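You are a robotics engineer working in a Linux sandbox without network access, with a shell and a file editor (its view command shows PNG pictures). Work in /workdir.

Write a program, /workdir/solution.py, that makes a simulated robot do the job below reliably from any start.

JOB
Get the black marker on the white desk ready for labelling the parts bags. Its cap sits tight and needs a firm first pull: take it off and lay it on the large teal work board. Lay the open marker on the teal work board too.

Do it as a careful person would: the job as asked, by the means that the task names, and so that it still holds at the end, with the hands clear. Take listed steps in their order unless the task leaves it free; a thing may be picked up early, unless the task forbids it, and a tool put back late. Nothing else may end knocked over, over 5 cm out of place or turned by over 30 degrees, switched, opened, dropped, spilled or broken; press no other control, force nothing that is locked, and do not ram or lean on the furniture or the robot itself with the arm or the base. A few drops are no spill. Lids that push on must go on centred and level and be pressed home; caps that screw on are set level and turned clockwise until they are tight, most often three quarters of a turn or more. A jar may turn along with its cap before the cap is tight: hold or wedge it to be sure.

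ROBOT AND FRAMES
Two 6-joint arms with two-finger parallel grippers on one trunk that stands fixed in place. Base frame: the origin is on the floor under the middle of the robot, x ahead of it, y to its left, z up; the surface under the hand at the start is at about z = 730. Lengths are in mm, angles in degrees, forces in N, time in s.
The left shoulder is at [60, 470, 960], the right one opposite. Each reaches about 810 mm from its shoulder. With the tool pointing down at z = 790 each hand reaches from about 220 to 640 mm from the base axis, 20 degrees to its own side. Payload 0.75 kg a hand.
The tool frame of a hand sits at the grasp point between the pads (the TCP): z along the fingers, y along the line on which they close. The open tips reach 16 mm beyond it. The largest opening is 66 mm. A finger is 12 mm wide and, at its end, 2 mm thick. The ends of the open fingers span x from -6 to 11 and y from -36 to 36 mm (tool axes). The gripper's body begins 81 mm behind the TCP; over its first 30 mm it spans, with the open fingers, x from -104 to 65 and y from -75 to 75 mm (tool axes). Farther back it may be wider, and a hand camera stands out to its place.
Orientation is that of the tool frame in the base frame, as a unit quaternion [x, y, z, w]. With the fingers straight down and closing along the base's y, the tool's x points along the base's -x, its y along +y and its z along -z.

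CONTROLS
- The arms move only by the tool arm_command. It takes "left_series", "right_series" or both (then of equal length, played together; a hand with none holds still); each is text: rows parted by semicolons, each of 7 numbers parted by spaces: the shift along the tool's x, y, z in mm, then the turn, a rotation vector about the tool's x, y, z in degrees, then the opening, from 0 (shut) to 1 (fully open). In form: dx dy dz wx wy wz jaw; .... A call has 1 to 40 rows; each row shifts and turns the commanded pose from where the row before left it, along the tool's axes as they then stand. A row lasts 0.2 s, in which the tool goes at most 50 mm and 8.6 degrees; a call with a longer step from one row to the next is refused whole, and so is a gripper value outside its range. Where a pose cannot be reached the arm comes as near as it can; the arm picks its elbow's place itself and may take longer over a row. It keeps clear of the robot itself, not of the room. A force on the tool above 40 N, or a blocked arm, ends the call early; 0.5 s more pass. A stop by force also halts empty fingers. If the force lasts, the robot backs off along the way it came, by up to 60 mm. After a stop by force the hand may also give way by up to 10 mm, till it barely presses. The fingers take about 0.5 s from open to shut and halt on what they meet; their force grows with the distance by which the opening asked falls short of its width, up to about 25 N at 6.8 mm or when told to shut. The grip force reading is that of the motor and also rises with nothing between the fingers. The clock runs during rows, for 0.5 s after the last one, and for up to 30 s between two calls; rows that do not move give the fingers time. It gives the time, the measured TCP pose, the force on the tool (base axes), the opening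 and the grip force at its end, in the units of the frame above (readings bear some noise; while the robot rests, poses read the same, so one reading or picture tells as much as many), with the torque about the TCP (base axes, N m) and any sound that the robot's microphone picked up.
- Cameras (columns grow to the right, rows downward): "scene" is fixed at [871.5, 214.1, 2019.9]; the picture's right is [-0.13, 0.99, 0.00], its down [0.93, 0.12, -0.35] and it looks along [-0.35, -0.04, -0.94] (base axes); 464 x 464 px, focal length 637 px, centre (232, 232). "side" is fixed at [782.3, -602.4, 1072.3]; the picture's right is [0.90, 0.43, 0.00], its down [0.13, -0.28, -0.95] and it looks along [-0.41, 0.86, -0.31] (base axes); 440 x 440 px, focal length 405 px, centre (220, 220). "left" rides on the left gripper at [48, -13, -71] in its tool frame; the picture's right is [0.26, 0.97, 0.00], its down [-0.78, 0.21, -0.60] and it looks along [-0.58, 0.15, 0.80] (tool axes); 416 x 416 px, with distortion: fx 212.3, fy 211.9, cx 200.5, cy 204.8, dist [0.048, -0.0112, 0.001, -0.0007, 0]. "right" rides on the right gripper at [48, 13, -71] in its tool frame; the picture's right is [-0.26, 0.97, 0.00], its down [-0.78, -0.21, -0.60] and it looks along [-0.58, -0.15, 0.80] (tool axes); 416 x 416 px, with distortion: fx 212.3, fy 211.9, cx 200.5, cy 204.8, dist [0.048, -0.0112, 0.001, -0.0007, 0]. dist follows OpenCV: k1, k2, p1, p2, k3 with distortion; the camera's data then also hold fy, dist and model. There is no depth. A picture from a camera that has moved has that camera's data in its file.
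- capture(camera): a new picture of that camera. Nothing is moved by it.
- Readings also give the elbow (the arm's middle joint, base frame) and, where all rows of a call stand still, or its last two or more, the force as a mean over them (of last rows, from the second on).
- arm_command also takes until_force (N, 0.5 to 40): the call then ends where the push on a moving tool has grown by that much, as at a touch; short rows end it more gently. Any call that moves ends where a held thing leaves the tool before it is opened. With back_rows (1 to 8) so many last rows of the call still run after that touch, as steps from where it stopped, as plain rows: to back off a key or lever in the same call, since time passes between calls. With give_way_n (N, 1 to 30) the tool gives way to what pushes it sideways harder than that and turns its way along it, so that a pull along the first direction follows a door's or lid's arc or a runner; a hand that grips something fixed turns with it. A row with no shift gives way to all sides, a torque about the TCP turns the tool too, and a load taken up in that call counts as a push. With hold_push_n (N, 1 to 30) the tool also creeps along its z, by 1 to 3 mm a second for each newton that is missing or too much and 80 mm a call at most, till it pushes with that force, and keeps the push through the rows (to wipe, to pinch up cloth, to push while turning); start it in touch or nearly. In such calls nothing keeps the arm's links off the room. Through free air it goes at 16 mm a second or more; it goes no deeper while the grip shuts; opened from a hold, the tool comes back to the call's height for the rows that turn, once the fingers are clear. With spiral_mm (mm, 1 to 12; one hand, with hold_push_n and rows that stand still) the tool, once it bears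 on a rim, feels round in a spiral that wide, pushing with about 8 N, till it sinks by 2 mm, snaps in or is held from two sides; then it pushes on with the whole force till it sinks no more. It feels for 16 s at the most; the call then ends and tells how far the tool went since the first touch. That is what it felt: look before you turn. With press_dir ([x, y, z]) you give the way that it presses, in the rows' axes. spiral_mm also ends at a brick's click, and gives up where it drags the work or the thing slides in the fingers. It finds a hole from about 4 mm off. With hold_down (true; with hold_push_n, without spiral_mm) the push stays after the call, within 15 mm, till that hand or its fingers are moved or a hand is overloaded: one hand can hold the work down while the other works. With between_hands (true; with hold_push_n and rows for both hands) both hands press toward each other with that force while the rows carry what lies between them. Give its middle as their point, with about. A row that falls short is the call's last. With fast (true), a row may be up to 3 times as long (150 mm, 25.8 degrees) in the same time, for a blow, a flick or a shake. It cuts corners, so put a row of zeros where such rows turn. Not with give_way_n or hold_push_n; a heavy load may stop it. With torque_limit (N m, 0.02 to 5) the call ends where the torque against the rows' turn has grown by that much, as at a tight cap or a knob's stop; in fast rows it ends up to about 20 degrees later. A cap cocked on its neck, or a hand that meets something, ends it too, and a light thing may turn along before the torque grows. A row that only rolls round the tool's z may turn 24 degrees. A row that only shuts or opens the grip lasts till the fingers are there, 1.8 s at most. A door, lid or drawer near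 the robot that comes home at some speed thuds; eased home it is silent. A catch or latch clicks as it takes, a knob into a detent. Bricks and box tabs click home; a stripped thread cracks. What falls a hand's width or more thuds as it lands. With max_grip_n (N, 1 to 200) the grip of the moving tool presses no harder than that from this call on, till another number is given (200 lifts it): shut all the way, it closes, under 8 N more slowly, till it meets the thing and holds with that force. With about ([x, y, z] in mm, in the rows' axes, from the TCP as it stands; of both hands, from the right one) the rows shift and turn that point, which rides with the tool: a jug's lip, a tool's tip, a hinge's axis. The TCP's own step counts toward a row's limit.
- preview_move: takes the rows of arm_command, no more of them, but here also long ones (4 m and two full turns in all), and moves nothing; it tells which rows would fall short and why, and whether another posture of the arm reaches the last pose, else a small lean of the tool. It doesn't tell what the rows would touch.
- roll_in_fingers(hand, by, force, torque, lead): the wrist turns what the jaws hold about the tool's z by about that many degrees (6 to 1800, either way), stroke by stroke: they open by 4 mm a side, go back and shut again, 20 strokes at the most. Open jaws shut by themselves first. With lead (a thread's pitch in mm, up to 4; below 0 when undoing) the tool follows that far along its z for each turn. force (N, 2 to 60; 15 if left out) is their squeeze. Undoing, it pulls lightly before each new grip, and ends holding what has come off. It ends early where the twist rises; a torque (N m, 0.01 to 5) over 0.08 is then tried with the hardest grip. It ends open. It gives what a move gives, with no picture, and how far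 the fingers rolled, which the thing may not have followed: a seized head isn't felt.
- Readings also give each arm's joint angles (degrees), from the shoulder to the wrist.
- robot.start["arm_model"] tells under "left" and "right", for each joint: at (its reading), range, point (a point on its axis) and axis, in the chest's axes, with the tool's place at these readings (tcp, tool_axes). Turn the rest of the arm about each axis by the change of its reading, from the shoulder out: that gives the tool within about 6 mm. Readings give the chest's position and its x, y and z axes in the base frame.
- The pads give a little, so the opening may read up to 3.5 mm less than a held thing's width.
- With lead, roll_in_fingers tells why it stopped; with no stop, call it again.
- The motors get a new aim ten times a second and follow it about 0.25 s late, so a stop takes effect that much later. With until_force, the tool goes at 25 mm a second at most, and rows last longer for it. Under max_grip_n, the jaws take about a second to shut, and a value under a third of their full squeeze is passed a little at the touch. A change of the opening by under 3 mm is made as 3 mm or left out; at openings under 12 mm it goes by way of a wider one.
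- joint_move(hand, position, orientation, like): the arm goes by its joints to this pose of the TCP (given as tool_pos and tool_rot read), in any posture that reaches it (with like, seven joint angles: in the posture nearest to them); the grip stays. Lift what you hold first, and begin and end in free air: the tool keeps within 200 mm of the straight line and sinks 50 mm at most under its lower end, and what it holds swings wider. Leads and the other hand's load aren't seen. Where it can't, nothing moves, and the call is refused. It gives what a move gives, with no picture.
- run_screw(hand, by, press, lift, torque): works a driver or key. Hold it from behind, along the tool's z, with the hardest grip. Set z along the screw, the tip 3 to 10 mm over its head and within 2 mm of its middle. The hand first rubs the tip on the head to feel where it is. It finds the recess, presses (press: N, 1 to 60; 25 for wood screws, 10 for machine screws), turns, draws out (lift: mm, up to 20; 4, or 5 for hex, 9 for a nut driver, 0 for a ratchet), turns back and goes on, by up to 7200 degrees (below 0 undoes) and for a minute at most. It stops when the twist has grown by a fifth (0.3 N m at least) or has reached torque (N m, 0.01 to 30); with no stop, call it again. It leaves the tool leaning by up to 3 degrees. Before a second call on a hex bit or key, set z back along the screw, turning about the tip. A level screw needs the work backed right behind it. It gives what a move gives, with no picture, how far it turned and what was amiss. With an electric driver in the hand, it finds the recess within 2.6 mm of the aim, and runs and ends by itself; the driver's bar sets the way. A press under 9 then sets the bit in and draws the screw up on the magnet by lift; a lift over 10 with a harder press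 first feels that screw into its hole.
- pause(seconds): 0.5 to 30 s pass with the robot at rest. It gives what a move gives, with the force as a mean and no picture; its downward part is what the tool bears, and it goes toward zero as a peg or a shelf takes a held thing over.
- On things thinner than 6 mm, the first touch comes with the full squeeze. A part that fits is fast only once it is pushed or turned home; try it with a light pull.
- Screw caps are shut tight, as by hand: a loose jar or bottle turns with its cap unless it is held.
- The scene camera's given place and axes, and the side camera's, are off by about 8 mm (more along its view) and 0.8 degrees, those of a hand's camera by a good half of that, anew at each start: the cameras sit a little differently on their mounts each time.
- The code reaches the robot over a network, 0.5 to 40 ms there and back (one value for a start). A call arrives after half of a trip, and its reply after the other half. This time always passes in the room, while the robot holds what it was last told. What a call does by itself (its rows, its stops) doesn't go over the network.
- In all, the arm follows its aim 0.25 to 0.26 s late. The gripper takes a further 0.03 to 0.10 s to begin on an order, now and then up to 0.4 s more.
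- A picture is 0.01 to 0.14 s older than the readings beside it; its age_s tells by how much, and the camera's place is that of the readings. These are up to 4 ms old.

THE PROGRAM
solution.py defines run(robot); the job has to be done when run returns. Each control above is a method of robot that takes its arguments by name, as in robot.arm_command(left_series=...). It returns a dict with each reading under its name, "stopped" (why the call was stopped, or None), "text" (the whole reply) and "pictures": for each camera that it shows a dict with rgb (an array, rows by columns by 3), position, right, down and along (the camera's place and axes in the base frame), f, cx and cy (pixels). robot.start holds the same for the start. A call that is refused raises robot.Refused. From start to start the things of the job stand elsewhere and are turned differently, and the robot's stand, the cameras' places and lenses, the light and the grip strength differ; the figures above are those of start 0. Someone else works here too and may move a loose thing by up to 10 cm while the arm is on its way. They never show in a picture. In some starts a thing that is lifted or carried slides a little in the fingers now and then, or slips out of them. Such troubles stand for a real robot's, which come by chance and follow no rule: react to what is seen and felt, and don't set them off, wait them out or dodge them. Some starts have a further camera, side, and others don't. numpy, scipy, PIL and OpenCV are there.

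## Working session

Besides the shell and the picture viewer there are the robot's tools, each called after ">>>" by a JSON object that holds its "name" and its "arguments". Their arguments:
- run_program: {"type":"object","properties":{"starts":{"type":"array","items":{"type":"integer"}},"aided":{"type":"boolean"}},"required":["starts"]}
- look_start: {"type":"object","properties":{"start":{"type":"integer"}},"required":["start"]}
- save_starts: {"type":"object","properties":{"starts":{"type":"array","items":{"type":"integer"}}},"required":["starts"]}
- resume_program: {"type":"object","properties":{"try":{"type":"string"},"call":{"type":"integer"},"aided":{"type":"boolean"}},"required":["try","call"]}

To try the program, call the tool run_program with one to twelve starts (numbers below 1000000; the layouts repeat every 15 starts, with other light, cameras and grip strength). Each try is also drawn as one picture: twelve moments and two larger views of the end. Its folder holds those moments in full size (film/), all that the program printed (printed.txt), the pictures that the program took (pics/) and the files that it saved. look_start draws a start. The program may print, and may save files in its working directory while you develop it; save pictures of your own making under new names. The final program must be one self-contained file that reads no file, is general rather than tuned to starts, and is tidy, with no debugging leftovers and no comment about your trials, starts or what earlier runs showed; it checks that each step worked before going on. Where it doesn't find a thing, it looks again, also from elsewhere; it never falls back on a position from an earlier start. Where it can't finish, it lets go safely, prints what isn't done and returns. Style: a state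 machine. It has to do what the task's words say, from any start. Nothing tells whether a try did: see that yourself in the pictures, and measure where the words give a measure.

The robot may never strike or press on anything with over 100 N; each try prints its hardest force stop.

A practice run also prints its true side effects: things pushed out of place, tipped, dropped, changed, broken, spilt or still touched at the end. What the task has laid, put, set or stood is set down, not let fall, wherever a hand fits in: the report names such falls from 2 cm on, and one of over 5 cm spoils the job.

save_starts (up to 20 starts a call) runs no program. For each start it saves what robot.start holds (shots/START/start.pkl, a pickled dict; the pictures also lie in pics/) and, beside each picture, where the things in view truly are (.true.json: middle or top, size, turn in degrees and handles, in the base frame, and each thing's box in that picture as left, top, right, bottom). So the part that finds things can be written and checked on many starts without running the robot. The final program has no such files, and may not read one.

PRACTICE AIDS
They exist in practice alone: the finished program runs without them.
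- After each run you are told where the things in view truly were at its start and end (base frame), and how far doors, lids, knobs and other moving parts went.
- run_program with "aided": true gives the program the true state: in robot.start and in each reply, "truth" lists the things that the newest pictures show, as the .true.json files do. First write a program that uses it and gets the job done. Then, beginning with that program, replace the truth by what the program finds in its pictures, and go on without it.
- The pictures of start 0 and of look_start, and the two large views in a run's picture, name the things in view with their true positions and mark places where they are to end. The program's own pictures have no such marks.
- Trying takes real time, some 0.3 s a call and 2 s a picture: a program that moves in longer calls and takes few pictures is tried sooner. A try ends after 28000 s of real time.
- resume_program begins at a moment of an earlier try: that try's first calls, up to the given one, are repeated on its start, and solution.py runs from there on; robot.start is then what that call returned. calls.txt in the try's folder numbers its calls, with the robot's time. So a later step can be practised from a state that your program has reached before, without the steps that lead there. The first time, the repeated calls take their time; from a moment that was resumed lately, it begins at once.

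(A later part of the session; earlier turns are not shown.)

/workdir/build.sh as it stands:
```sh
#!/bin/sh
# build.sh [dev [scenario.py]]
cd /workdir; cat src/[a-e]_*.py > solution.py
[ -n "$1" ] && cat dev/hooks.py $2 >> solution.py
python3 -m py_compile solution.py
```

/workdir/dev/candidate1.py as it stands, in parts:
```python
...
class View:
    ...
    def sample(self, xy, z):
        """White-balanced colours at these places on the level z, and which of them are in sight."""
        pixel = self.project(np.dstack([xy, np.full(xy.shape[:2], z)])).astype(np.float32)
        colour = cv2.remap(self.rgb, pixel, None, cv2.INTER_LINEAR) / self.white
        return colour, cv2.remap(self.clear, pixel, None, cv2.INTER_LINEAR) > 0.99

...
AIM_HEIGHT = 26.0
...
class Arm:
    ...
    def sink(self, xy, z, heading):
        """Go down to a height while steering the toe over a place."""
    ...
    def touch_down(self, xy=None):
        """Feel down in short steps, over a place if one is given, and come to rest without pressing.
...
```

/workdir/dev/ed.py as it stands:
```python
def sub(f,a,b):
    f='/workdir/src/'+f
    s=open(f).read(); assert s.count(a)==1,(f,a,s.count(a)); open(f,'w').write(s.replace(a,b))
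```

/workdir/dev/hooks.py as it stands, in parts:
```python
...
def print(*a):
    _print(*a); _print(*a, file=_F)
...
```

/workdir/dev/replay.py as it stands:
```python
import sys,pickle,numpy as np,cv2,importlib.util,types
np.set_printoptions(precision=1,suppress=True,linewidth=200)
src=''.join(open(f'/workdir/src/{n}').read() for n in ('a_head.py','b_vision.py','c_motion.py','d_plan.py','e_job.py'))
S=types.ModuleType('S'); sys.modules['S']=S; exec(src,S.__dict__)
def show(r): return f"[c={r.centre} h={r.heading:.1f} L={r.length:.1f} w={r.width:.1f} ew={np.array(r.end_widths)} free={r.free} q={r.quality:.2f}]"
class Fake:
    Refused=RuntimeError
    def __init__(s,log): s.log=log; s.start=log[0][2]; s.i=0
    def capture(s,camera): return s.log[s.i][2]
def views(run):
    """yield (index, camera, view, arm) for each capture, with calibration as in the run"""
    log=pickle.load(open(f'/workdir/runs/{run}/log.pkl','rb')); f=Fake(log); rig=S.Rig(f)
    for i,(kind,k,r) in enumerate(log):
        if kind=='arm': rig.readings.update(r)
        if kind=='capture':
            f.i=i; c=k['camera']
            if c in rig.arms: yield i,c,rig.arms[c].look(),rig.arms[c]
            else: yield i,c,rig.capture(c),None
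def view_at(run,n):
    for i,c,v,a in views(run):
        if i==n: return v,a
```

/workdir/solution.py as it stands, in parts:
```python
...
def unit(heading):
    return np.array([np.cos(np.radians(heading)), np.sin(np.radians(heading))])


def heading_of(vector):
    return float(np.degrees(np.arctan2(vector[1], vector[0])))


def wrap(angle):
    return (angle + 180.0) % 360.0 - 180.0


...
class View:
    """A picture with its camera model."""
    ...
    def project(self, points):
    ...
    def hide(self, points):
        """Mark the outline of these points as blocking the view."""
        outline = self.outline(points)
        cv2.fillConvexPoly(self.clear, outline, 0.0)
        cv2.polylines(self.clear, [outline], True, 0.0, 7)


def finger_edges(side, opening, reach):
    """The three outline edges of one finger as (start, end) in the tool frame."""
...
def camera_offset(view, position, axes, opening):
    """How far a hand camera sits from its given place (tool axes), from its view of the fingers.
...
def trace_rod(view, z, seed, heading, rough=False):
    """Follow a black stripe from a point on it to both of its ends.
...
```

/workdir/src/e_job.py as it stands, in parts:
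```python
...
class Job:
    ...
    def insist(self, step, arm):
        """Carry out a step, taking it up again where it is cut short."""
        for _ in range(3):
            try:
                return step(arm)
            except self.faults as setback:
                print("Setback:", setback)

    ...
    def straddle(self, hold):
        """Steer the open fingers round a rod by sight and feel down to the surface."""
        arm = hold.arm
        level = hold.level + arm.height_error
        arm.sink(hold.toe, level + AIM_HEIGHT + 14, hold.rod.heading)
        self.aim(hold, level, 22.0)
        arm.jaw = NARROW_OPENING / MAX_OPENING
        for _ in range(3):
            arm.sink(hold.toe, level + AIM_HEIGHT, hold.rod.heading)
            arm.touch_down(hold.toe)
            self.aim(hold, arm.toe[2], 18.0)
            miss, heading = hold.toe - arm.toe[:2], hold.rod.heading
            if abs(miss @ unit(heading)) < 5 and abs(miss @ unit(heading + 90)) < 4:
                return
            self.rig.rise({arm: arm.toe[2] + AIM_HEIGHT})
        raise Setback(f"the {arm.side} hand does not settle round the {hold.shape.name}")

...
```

>>> {"name": "run_program", "arguments": {"starts": [3071,10152], "aided": false}}

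```text
start 3071: the program ran to its end; ended at 133 s after 165 calls; force stops 0; side effects: none; picture: runs/025_start3071/film.png
truly, at the start (base frame, mm): black marker middle [391.0, 14.0, 735.0], turned 0.0 degrees; work board middle [638.0, 178.0, 736.0], turned 89.0 degrees; remote back cover middle [530.0, -135.0, 742.0], turned 170.0 degrees; car remote middle [537.0, -136.0, 735.0], turned 170.0 degrees; remote back cover middle [560.0, -225.0, 742.0], turned -170.0 degrees; car remote middle [567.0, -224.0, 735.0], turned -170.0 degrees; marker cap middle [391.0, 72.0, 736.0], turned 0.0 degrees; open plastic bag middle [500.0, 355.0, 789.0]; small plastic bag middle [513.0, 165.0, 744.0]; small plastic bag middle [508.0, 248.0, 744.0]; remote back cover middle [625.0, -115.0, 742.0], turned 94.0 degrees; new remote shell middle [625.0, -122.0, 735.0], turned 94.0 degrees; coin cell middle [492.0, -365.0, 736.0], turned -90.0 degrees; plastic job tag middle [632.0, -230.0, 731.0], turned -94.0 degrees; coin cell middle [489.0, -395.0, 736.0], turned -90.0 degrees; cell tray middle [490.0, -395.0, 733.0], turned 90.0 degrees
truly, at the end (base frame, mm): black marker middle [527.0, 49.0, 747.0], turned -31.0 degrees; work board middle [638.0, 178.0, 736.0], turned 89.0 degrees; open plastic bag middle [500.0, 355.0, 789.0]; small plastic bag middle [508.0, 248.0, 744.0]; coin cell middle [492.0, -365.0, 736.0], turned -90.0 degrees; coin cell middle [489.0, -395.0, 736.0], turned -90.0 degrees; cell tray middle [490.0, -395.0, 733.0], turned 90.0 degrees; coin cell middle [492.0, -425.0, 736.0], turned -90.0 degrees; small plastic bag middle [513.0, 165.0, 744.0]; remote back cover middle [560.0, -225.0, 742.0], turned -170.0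 degrees; car remote middle [567.0, -224.0, 735.0], turned -170.0 degrees; remote back cover middle [530.0, -135.0, 742.0], turned 170.0 degrees; marker cap middle [492.0, 89.0, 748.0], turned 28.0 degrees; car remote middle [537.0, -136.0, 735.0], turned 170.0 degrees; signal tester button middle [636.0, -325.0, 755.0], slid to -0.0 (shut 0.0, open 2.0); signal tester middle [630.0, -325.0, 741.0], turned -90.0 degrees
truly, parts that move: signal tester button slides from 0 (shut) to 2 (open) mm: -0 at the start, -0 to -0 on the way, -0 at the end
SURVEY
INSPECT
GRIP_BARREL
GRIP_CAP
PULL
LAY_CAP
LAY_MARKER
SURVEY
Done: the cap and the open marker lie on the work board.

start 10152: the program ran to its end; ended at 146 s after 176 calls; force stops 0; side effects: none; picture: runs/025_start10152/film.png
truly, at the start (base frame, mm): black marker middle [391.0, 14.0, 735.0], turned 0.0 degrees; work board middle [638.0, 178.0, 736.0], turned 89.0 degrees; marker cap middle [391.0, 72.0, 736.0], turned 0.0 degrees; open plastic bag middle [500.0, 355.0, 789.0]; small plastic bag middle [508.0, 248.0, 744.0]; remote back cover middle [530.0, -135.0, 742.0], turned 170.0 degrees; small plastic bag middle [513.0, 165.0, 744.0]; car remote middle [537.0, -136.0, 735.0], turned 170.0 degrees; remote back cover middle [560.0, -225.0, 742.0], turned -170.0 degrees; car remote middle [567.0, -224.0, 735.0], turned -170.0 degrees; remote back cover middle [625.0, -115.0, 742.0], turned 94.0 degrees; bag of spare parts middle [700.0, 328.0, 772.0]; new remote shell middle [625.0, -122.0, 735.0], turned 94.0 degrees; coin cell middle [492.0, -365.0, 736.0], turned -90.0 degrees; plastic job tag middle [632.0, -230.0, 731.0], turned -94.0 degrees; coin cell middle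 [489.0, -395.0, 736.0], turned -90.0 degrees
truly, at the end (base frame, mm): black marker middle [517.0, 37.0, 747.0], turned -20.0 degrees; work board middle [638.0, 177.0, 736.0], turned 89.0 degrees; open plastic bag middle [500.0, 355.0, 789.0]; small plastic bag middle [508.0, 248.0, 744.0]; coin cell middle [492.0, -365.0, 736.0], turned -90.0 degrees; coin cell middle [489.0, -395.0, 736.0], turned -90.0 degrees; cell tray middle [490.0, -395.0, 733.0], turned 90.0 degrees; coin cell middle [492.0, -425.0, 736.0], turned -90.0 degrees; small plastic bag middle [513.0, 164.0, 744.0]; remote back cover middle [560.0, -225.0, 742.0], turned -170.0 degrees; car remote middle [567.0, -224.0, 735.0], turned -170.0 degrees; remote back cover middle [530.0, -135.0, 742.0], turned 170.0 degrees; marker cap middle [491.0, 93.0, 748.0], turned 33.0 degrees; car remote middle [537.0, -136.0, 735.0], turned 170.0 degrees; signal tester button middle [636.0, -325.0, 755.0], slid to -0.0 (shut 0.0, open 2.0); signal tester middle [630.0, -325.0, 741.0], turned -90.0 degrees
truly, parts that move: signal tester button slides from 0 (shut) to 2 (open) mm: -0 at the start, -0 to -0 on the way, -0 at the end
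SURVEY
INSPECT
GRIP_BARREL
GRIP_CAP
PULL
LAY_CAP
LAY_MARKER
SURVEY
Done: the cap and the open marker lie on the work board.
```

```bash
cd /workdir && ./build.sh && cmp solution.py dev/candidate1.py && echo "clean build restored"; for s in 3071 10152; do echo "== $s"; grep -E "> aim|^[A-Z_]+$" runs/025_start$s/trace.txt | sed -E 's/\[c=.*q=[0-9.]+\]//' | cut -c1-140; done
```

```text
clean build restored
== 3071
SURVEY
INSPECT
GRIP_BARREL
    > aim  want=[387.8 -24.7] miss=[-2.1 -0. ] (0.1s)
    > aim  want=[387.3 -24. ] miss=[-0.4  1.5] (0.1s)
GRIP_CAP
    > aim  want=[394.2  71.9] miss=[ 6.5 -4.3] (0.3s)
    > aim  want=[399.4  75.9] miss=[5.2 3.2] (0.1s)
    > aim  want=[402.2  77.1] miss=[ 5.5 -0.9] (0.1s)
    > aim  want=[402.6  77.6] miss=[ 3.3 -2.1] (0.1s)
PULL
LAY_CAP
LAY_MARKER
SURVEY
== 10152
SURVEY
INSPECT
GRIP_BARREL
    > aim  want=[388.6 -27.9] miss=[ 6.9 -3.4] (0.1s)
    > aim  want=[392.7 -26.9] miss=[5.2 0.9] (0.1s)
    > aim  want=[392.6 -26.6] miss=[-0.2  0.6] (0.1s)
GRIP_CAP
    > aim  want=[388.5  73.7] miss=[-17.   -0.7] (0.3s)
    > aim  want=[390.  72.] miss=[ 2.6 -0.4] (0.2s)
    > aim  want=[391.5  72.2] miss=[ 3.2 -0.6] (0.1s)
PULL
LAY_CAP
LAY_MARKER
SURVEY
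```

```bash
cd /workdir && awk '/GRIP_CAP/,/PULL/' runs/025_start3071/trace.txt | cut -c1-170 | sed -E 's/\[c=.*q=[0-9.]+\]//'
```

```text
GRIP_CAP
    #26 l t=27.7 d=[  61.  -213.5   -1.4] toe=[387.7  76.2 845.2] h=-90.6 ln=34.5 rl=-0.5 F=[-11.5  10.5   3.7] w=66.0 g=0.0 
    # 27 capture left log 27
    > camera_offset (array([ 2.2, -0.2,  1. ]), 0.9510669815849065) (0.2s)
    > aim  want=[394.2  71.9] miss=[ 6.5 -4.3] (0.3s)
    #28 l t=29.7 d=[  5.6  -4.8 -60.3] toe=[394.6  67.8 785.4] h=-87.2 ln=35.4 rl=0.3 F=[-11.2  10.    5.6] w=66.0 g=0.1 
    #29 l t=30.6 d=[ -0.3   4.  -15.4] toe=[396.4  67.9 773.9] h=-87.8 ln=35.9 rl=-0.3 F=[-1.3  0.4  5.7] w=66.0 g=0.0 
    #30 l t=31.3 d=[-2.2  3.9 -3.9] toe=[396.9  70.3 770.9] h=-87.9 ln=36.1 rl=-0.7 F=[ 3.6 -4.2  6.1] w=66.0 g=0.1 
    #31 l t=32.0 d=[-2.7  1.6 -0.9] toe=[394.2  72.7 767.6] h=-87.7 ln=35.9 rl=-0.5 F=[ 4.8 -3.7  2.7] w=66.0 g=0.0 
    # 32 capture left log 32
    > aim  want=[399.4  75.9] miss=[5.2 3.2] (0.1s)
    #33 l t=33.1 d=[  5.1   3.2 -11.6] toe=[394.5  78.3 755. ] h=-87.7 ln=35.5 rl=-0.0 F=[-8.4  6.   6.7] w=32.0 g=0.0 
    #34 l t=33.8 d=[ 4.8 -2.4  0. ] toe=[400.2  76.1 754.5] h=-87.7 ln=35.6 rl=-0.4 F=[-13.1   8.7   6.6] w=32.0 g=0.0 
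    #35 l t=34.6 d=[-0.9  0.7 -3. ] toe=[399.8  76.1 752.6] h=-87.4 ln=35.5 rl=-0.1 F=[-10.9   7.7   5.8] w=32.0 g=0.1 
    #36 l t=35.3 d=[-1.7  1.  -3. ] toe=[400.   75.6 751.4] h=-87.1 ln=35.7 rl=-0.1 F=[-1.3  1.8  5.4] w=32.0 g=0.1 
    #37 l t=36.0 d=[-0.9  0.7 -3. ] toe=[400.   75.6 750.3] h=-87.6 ln=35.8 rl=-0.2 F=[ 3.1 -2.1  5. ] w=32.0 g=0.1 
    #38 l t=36.7 d=[-0.9  0.7 -3. ] toe=[399.1  76.5 747. ] h=-87.2 ln=35.5 rl=0.1 F=[ 3.  -1.9  4.6] w=32.0 g=0.1 
    #39 l t=37.4 d=[-1.2  0.8 -3. ] toe=[397.8  77.9 742.5] h=-87.3 ln=35.2 rl=0.2 F=[-3.   1.6  3.9] w=32.0 g=0.1 
    #40 l t=38.1 d=[-0.5 -0.1 -3. ] toe=[397.4  77.5 741.3] h=-87.2 ln=35.2 rl=0.3 F=[ 3.1 -2.1  4.1] w=32.0 g=0.1 
    #41 l t=38.9 d=[-0.9  0.8 -3. ] toe=[397.   77.7 738.1] h=-87.2 ln=35.4 rl=0.3 F=[ 3.4 -2.5  5. ] w=32.0 g=0.0 
    #42 l t=39.6 d=[ 0.   0.1 -3. ] toe=[396.8  77.7 736.7] h=-87.6 ln=35.5 rl=0.2 F=[ 2.9 -2.7  7.4] w=32.2 g=0.2 
    #43 l t=40.3 d=[-1.   0.8 -3. ] toe=[397.   78.1 736.5] h=-86.2 ln=35.4 rl=0.7 F=[-1.7  1.2 10.2] w=32.2 g=0.7 
    #44 l t=41.0 d=[-1.   0.8 -3. ] toe=[397.   77.9 736.5] h=-86.6 ln=35.5 rl=0.5 F=[-0.9  1.6 12.3] w=32.3 g=1.1 
    #45 l t=41.9 d=[ 3.7 -3.  11.3] toe=[397.   77.7 736.6] h=-86.9 ln=35.5 rl=0.5 F=[ 4.8 -2.1  5.5] w=32.3 g=0.7 
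    #46 l t=42.7 d=[ 1.3 -1.   3.9] toe=[396.8  77.9 736.5] h=-86.1 ln=35.4 rl=0.9 F=[-3.4  2.5  1.3] w=31.9 g=0.1 
    #47 l t=43.4 d=[ 1.3 -1.1  4. ] toe=[396.7  78.  736.6] h=-86.4 ln=35.2 rl=0.6 F=[ 1.5 -0.7 -2.1] w=32.0 g=0.0 
    # 48 capture left log 48
    > aim  want=[402.2  77.1] miss=[ 5.5 -0.9] (0.1s)
    #49 l t=44.4 d=[ 6.2 -5.1 19.9] toe=[399.9  75.8 745.7] h=-87.5 ln=35.9 rl=-0.5 F=[ 5.9 -4.2 -9. ] w=32.0 g=0.2 
    #50 l t=45.3 d=[-0.2  0.1 16.9] toe=[403.4  74.5 765.5] h=-87.7 ln=36.3 rl=-1.2 F=[12.2 -9.2 -9.8] w=32.0 g=0.1 
    #51 l t=46.0 d=[-0.9  2.5 -9.3] toe=[401.   76.5 764.9] h=-87.9 ln=35.3 rl=-0.6 F=[-9.7  6.1  0.6] w=32.0 g=0.0 
    #52 l t=46.8 d=[ 1.2  0.6 -8.9] toe=[401.3  75.7 762. ] h=-88.3 ln=35.6 rl=-0.7 F=[-11.4   9.2   6.5] w=32.0 g=0.0 
    #53 l t=47.5 d=[ 0.9  1.4 -6. ] toe=[402.6  77.4 756.4] h=-88.4 ln=35.7 rl=-0.8 F=[-8.8  7.3  6.5] w=32.0 g=0.0 
    #54 l t=48.2 d=[-0.9  0.7 -3. ] toe=[402.9  77.4 754. ] h=-88.4 ln=35.7 rl=-0.8 F=[-9.3  6.8  7.2] w=32.0 g=0.1 
    #55 l t=48.9 d=[-1.8  0.9 -3. ] toe=[404.6  76.2 754.1] h=-88.7 ln=36.1 rl=-1.2 F=[ 1.  -0.9  5.2] w=32.0 g=0.0 
    #56 l t=49.6 d=[-0.9  0.7 -3. ] toe=[403.3  78.3 749.8] h=-88.0 ln=35.6 rl=-0.7 F=[-7.6  4.2  4.7] w=32.0 g=0.0 
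    #57 l t=50.4 d=[-2.   0.4 -3. ] toe=[402.4  78.2 747.5] h=-88.0 ln=35.6 rl=-0.6 F=[-1.1  2.3  5.7] w=32.0 g=0.1 
    #58 l t=51.1 d=[-1.5  0.4 -3. ] toe=[402.7  77.6 746. ] h=-88.1 ln=35.9 rl=-0.7 F=[ 4.1 -2.6  4.1] w=32.0 g=0.0 
    #59 l t=51.8 d=[-0.9  0.7 -3. ] toe=[401.8  78.3 742.4] h=-87.8 ln=35.7 rl=-0.5 F=[ 4.7 -1.5  4.5] w=32.0 g=0.1 
    #60 l t=52.5 d=[-1.2  0.4 -3. ] toe=[400.9  78.7 740.6] h=-87.9 ln=35.7 rl=-0.5 F=[ 4.9 -1.7  4.5] w=32.0 g=0.1 
    #61 l t=53.2 d=[-1.   0.8 -3. ] toe=[399.8  79.  737.5] h=-87.9 ln=35.7 rl=-0.4 F=[ 2.9 -2.   3.4] w=32.0 g=0.1 
    #62 l t=53.9 d=[ 0. -0. -3.] toe=[399.7  79.4 736.5] h=-88.1 ln=35.7 rl=-0.4 F=[ 0.2  2.9 10.5] w=32.3 g=1.8 
    #63 l t=54.8 d=[-1.   0.8 -3. ] toe=[399.8  79.6 736.4] h=-87.6 ln=35.9 rl=-0.3 F=[-1.5  4.4 15.3] w=32.3 g=1.0 
    #64 l t=55.5 d=[-1.   0.8 -3. ] toe=[399.9  79.4 736.5] h=-87.4 ln=35.9 rl=-0.2 F=[-3.2  7.  16.9] w=32.5 g=1.7 
    #65 l t=56.4 d=[ 3.9 -3.1 11.8] toe=[399.7  79.5 736.4] h=-87.4 ln=35.8 rl=-0.1 F=[-1.7  2.   5.6] w=32.2 g=1.3 
    #66 l t=57.2 d=[ 1.3 -1.   4. ] toe=[399.6  79.6 736.5] h=-87.3 ln=35.8 rl=-0.1 F=[ 4.  -2.4  0.6] w=32.1 g=0.3 
    #67 l t=57.9 d=[ 1.3 -1.   3.9] toe=[399.3  79.7 736.4] h=-86.9 ln=35.6 rl=0.1 F=[ 3.  -2.  -3.9] w=31.7 g=0.1 
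    # 68 capture left log 68
    > aim  want=[402.6  77.6] miss=[ 3.3 -2.1] (0.1s)
    #69 l t=59.1 d=[0. 0. 0.] toe=[400.6  79.9 736.8] h=-87.5 ln=35.7 rl=-0.3 F=[ 6.  -4.4  0.2] w=10.1 g=33.0 
PULL
```

```bash
cd /workdir && cat dev/droop.py | head -70; cat > dev/sag2.py <<'EOF'
import sys, json, pickle, glob, os
sys.path.insert(0, '/workdir')
import numpy as np
from PIL import Image
import solution as S
from scipy.spatial.transform import Rotation
np.set_printoptions(precision=1, suppress=True)
log = pickle.load(open('/workdir/runs/025_start10152/log.pkl', 'rb'))
st = log[0][2]
p = st['pictures']['right']; R = Rotation.from_quat(st['right_tool_rot']).as_matrix()
Cm = R.T @ np.column_stack([p['right'], p['down'], p['along']]); pm = R.T @ (np.array(p['position']) - st['right_tool_pos'])
def load(f):
    d = json.load(open(f[:-4] + '.json')); d['rgb'] = np.array(Image.open(f).convert('RGB'))
    v = S.View(d); ax = v.axes @ np.linalg.inv(Cm); pos = v.origin - ax @ pm
    return v, pos, ax
run = sys.argv[1]
fs = sorted(glob.glob(f'/workdir/runs/{run}/pics/*_right.png'))
v, pos, ax = load(fs[1]); shift, fit = S.camera_offset(v, pos, ax, 66.0); print(shift, fit)
for f in fs[3:]:
    v, pos, ax = load(f); v.origin += ax @ shift
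    for side in (-1, 1): v.hide(pos + S.finger_edges(side, 9.0, 75.0).reshape(-1, 3) @ ax.T)
    toe = pos + ax @ S.TOE; h = S.heading_of(ax[:, 0]); reach = 99
    rod = S.trace_rod(v, toe[2] + S.AXIS_HEIGHT, toe[:2] + 0.4 * reach * S.unit(h), h)
    print(os.path.basename(f), toe, rod and (round(np.linalg.norm(rod.ends[1] - toe[:2]), 1), rod.free, np.array(rod.end_widths), round(rod.width, 1), round(rod.quality, 2), round(S.wrap(rod.heading - h), 1), v.project(np.append(rod.ends[1], toe[2] + 5.5))))
EOF
python3 dev/sag2.py 024_start10152; python3 dev/sag2.py 021_start32
```

```text
import sys,glob,os
sys.path.insert(0,'/workdir/dev')
from replay import *
for run in sorted(glob.glob('/workdir/runs/01[02]_*')+glob.glob('/workdir/runs/009_*')):
    name=os.path.basename(run)
    for i,c,v,a in views(name):
        if a is None or not 7<a.opening<9.3: continue
        z=a.toe[2]+S.AXIS_HEIGHT
        v.clear[:]=1
        h=a.heading
        rod=S.trace_rod(v,z,a.toe[:2]+55*S.unit(h),h)
        if rod:
            rod=rod.facing(h)
            print(name,i,c,'nose ahead %.1f'%((rod.ends[1]-a.toe[:2])@S.unit(h)),'free',rod.free,'w %.1f'%rod.width,'lean %.1f'%np.degrees(np.arcsin(a.axes[2,0])))
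        else: print(name,i,c,None)
[-0.2 -1.8  3.8] 0.9521283196606207
028_right.png [387.2 -28.8 734.7] None
050_right.png [392.7 -27.8 735.3] (np.float64(77.9), (False, False), array([ 4.7, 10. ]), 10.1, 0.62, 0.1, array([162.8,  -2.5]))
146_right.png [398.  -57.3 767.9] (np.float64(81.1), (False, False), array([4.6, 9.7]), 9.9, 0.63, -1.9, array([164.6,  -2.5]))
148_right.png [411.2 -49.1 764.1] (np.float64(82.1), (False, False), array([4.7, 9.8]), 10.1, 0.63, 0.1, array([164.5,  -2.4]))
150_right.png [428.6 -38.8 768.5] (np.float64(82.8), (False, False), array([4.7, 9.9]), 10.1, 0.63, 0.7, array([164.5,  -2.3]))
152_right.png [445.7 -27.8 767.6] (np.float64(82.1), (False, False), array([4.8, 6.9]), 9.4, 0.62, 1.9, array([163. ,  -1.4]))
182_right.png [439.6 -32.3 766.3] (np.float64(79.1), (False, False), array([ 4.7, 12.3]), 10.3, 0.6, -0.3, array([166.4,  -2.5]))
184_right.png [454.2 -23.7 765.6] (np.float64(82.6), (False, False), array([ 4.7, 12.6]), 8.1, 0.63, 1.7, array([160.2,  -1.5]))
187_right.png [470.7 -11.8 767.8] (np.float64(83.3), (False, False), array([ 4.6, 15.2]), 11.1, 0.5, 1.3, array([161.6,  -2.4]))
189_right.png [488.1   0.2 767.8] (np.float64(83.3), (False, False), array([ 3.9, 10.2]), 10.4, 0.61, 1.2, array([161.6,  -2.6]))
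191_right.png [504.2  11.4 767.4] (np.float64(83.3), (False, False), array([3.8, 9.6]), 9.7, 0.64, 1.5, array([161.9,  -2.4]))
193_right.png [503.1  11.1 763.2] (np.float64(82.3), (False, False), array([3.8, 9.4]), 9.7, 0.63, 1.6, array([162.1,  -2. ]))
195_right.png [511.1   3.6 763.5] (np.float64(82.3), (False, False), array([3.7, 9.1]), 9.6, 0.63, 1.3, array([162.3,  -2.2]))
217_right.png [509.3  -0.9 835.1] None
[14.   9.8  9.8] 0.27998375731995556
285_right.png [443.9  23.9 758.5] None
287_right.png [464.5  28.5 761.1] None
289_right.png [484.7  31.3 762.9] None
314_right.png [484.1  35.5 841.7] None
```

```bash
cd /workdir && ls -d runs/*start32 && for r in runs/*start32; do echo $r $(ls $r/pics | grep -c png) $(ls $r | tr '\n' ' '); done; cat dev/replay.py; cat dev/s_sag.py; cat dev/regress.py | head -40; grep -l "hangs low" runs/*/printed.txt
```

```text
runs/012_start32
runs/013_start32
runs/021_start32
runs/012_start32 108 calls.txt film film.png log.pkl pics printed.txt solution.py trace.txt
runs/013_start32 24 calls.txt film film.png log.pkl pics printed.txt solution.py trace.txt
runs/021_start32 9 calls.txt film film.png log.pkl pics printed.txt solution.py trace.txt
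import sys,pickle,numpy as np,cv2,importlib.util,types
np.set_printoptions(precision=1,suppress=True,linewidth=200)
src=''.join(open(f'/workdir/src/{n}').read() for n in ('a_head.py','b_vision.py','c_motion.py','d_plan.py','e_job.py'))
S=types.ModuleType('S'); sys.modules['S']=S; exec(src,S.__dict__)
def show(r): return f"[c={r.centre} h={r.heading:.1f} L={r.length:.1f} w={r.width:.1f} ew={np.array(r.end_widths)} free={r.free} q={r.quality:.2f}]"
class Fake:
    Refused=RuntimeError
    def __init__(s,log): s.log=log; s.start=log[0][2]; s.i=0
    def capture(s,camera): return s.log[s.i][2]
def views(run):
    """yield (index, camera, view, arm) for each capture, with calibration as in the run"""
    log=pickle.load(open(f'/workdir/runs/{run}/log.pkl','rb')); f=Fake(log); rig=S.Rig(f)
    for i,(kind,k,r) in enumerate(log):
        if kind=='arm': rig.readings.update(r)
        if kind=='capture':
            f.i=i; c=k['camera']
            if c in rig.arms: yield i,c,rig.arms[c].look(),rig.arms[c]
            else: yield i,c,rig.capture(c),None
def view_at(run,n):
    for i,c,v,a in views(run):
        if i==n: return v,a

def scenario(robot):
    job = Job(robot)
    job.marker_shapes = (OPEN_MARKER,)
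    R = job.rig.arms['right']
    R.jaw = 0.0; R.holds = 'marker'
    job.last_place = {"marker": R.toe[:2], "cap": np.array([490., 80.])}
    hold = Hold(R, OPEN_MARKER, DESK_Z, Rod(np.zeros((2, 2)), (True, True), (9, 5), 9.5, 1), 26.0)
    job.holds = (hold,)
    R.look()
    try:
        job.lay_marker()
    except Setback as e:
        print('Setback', e); job.recover()
    job.run()
import sys; sys.path.insert(0,'/workdir/dev')
from replay import *
items=pickle.load(open('/tmp/items.pkl','rb'))
for run,i,c,d,he,name,L,xy,h,share in items:
    if len(sys.argv)>1 and share<0.5: continue
    v=S.View.__new__(S.View); v.__dict__.update(d)
    shapes=(S.CAP,) if name=='cap' else (S.CAPPED_MARKER,S.OPEN_MARKER)
    t=S.find_thing(v,shapes,xy,70.,he)
    print(run,i,c,name,L,'->',t and f"{t.shape.length} {show(t.rod)} dh={S.wrap(t.rod.heading-h):.0f} share={t.board_share:.2f} misfit={t.misfit:.2f}")
runs/024_start10152/printed.txt
```

```bash
cd /workdir && cat > dev/sag3.py <<'EOF'
import sys,glob,os
sys.path.insert(0,'/workdir/dev')
from replay import *
n=0
for run in sorted(glob.glob('/workdir/runs/*/log.pkl')):
    name=run.split('/')[-2]
    if int(name[:3])<9: continue
    try:
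        for i,c,v,a in views(name):
            if a is None or not 7<a.opening<9.3: continue
            toe,h=a.toe,a.heading; z=toe[2]+S.AXIS_HEIGHT
            rod=S.trace_rod(v,z,toe[:2]+40*S.unit(h),h)
            if not rod: continue
            n+=1
            d=np.linalg.norm(rod.ends[1]-toe[:2])
            old=(rod.free[1] or rod.end_widths[1]<0.75*rod.width) and d<84
            px=v.project(np.append(rod.ends[1],z))
            beyond=v.sample((rod.ends[1]+3*S.unit(rod.heading))[None,None],z)[1].all()
            if old: print(name,i,c,'d %.1f'%d,rod.free,np.array(rod.end_widths),'w %.1f'%rod.width,'px',px,'beyond in sight',beyond)
    except Exception as e: print(name,'ERR',repr(e)[:80])
print(n,'carry views')
EOF
timeout 550 python3 dev/sag3.py
```

```text
012_start32 223 right d 74.3 (False, True) [10.5  6.6] w 9.2 px [168.9  24.6] beyond in sight True
018_start15 80 right d 78.0 (False, False) [2.6 6.8] w 10.1 px [161.7  -1. ] beyond in sight False
018_start15 82 right d 79.7 (False, False) [3.9 6.9] w 10.2 px [162.   -0.4] beyond in sight False
018_start15 84 right d 79.2 (False, False) [3.5 6.9] w 10.1 px [162.2  -0.8] beyond in sight False
018_start15 86 right d 79.7 (False, False) [3.7 6.9] w 10.1 px [162.   -1.6] beyond in sight False
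018_start15 88 right d 79.0 (False, False) [3.6 7.5] w 10.5 px [162.4  -1.1] beyond in sight False
020_start15 82 right d 73.3 (False, False) [3.5 5.2] w 8.8 px [171.1   5.2] beyond in sight False
020_start15 84 right d 75.8 (False, False) [3.6 3.9] w 6.5 px [171.7   5.8] beyond in sight False
020_start15 90 right d 75.8 (False, False) [2.9 6. ] w 9.5 px [171.6   8.3] beyond in sight True
020_start15 92 right d 75.3 (False, False) [2.7 6.8] w 9.7 px [172.9   8.2] beyond in sight True
020_start15 94 right d 75.5 (False, False) [3.7 6.5] w 9.0 px [172.3   8.4] beyond in sight True
021_start32 1 right d 71.5 (False, True) [5.1 8.6] w 6.7 px [167.2  24.6] beyond in sight True
021_start32 4 right d 71.5 (False, True) [ 4.7 10.8] w 10.0 px [170.2  23.9] beyond in sight True
205 carry views
```

```bash
cd /workdir && python3 - <<'EOF'
import sys; sys.path.insert(0,'dev')
from ed import sub
sub('e_job.py','''        """Steer the open fingers round a rod by sight and feel down to the surface."""
''','''        """Steer the open fingers round a rod by sight and feel down to the surface.

        A repeated landing allows for how far the one before came to rest from its target."""
''')
sub('e_job.py','''        for _ in range(3):
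            arm.sink(hold.toe, level + AIM_HEIGHT, hold.rod.heading)
            arm.touch_down(hold.toe)
''','''        allowance = np.zeros(2)
        for _ in range(3):
            target = hold.toe + allowance
            arm.sink(target, level + AIM_HEIGHT, hold.rod.heading)
            arm.touch_down(target)
            allowance = np.clip(0.8 * (target - arm.toe[:2]), -4, 4)
''')
EOF
./build.sh && diff dev/candidate1.py solution.py; cp solution.py dev/candidate2.py; awk 'length>120' solution.py | wc -l; grep -c -E "pickle|development|open\(" solution.py
```

```text
1127c1127,1129
<         """Steer the open fingers round a rod by sight and feel down to the surface."""
---
>         """Steer the open fingers round a rod by sight and feel down to the surface.
> 
>         A repeated landing allows for how far the one before came to rest from its target."""
1132a1135
>         allowance = np.zeros(2)
1134,1135c1137,1140
<             arm.sink(hold.toe, level + AIM_HEIGHT, hold.rod.heading)
<             arm.touch_down(hold.toe)
---
>             target = hold.toe + allowance
>             arm.sink(target, level + AIM_HEIGHT, hold.rod.heading)
>             arm.touch_down(target)
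>             allowance = np.clip(0.8 * (target - arm.toe[:2]), -4, 4)
0
0
```

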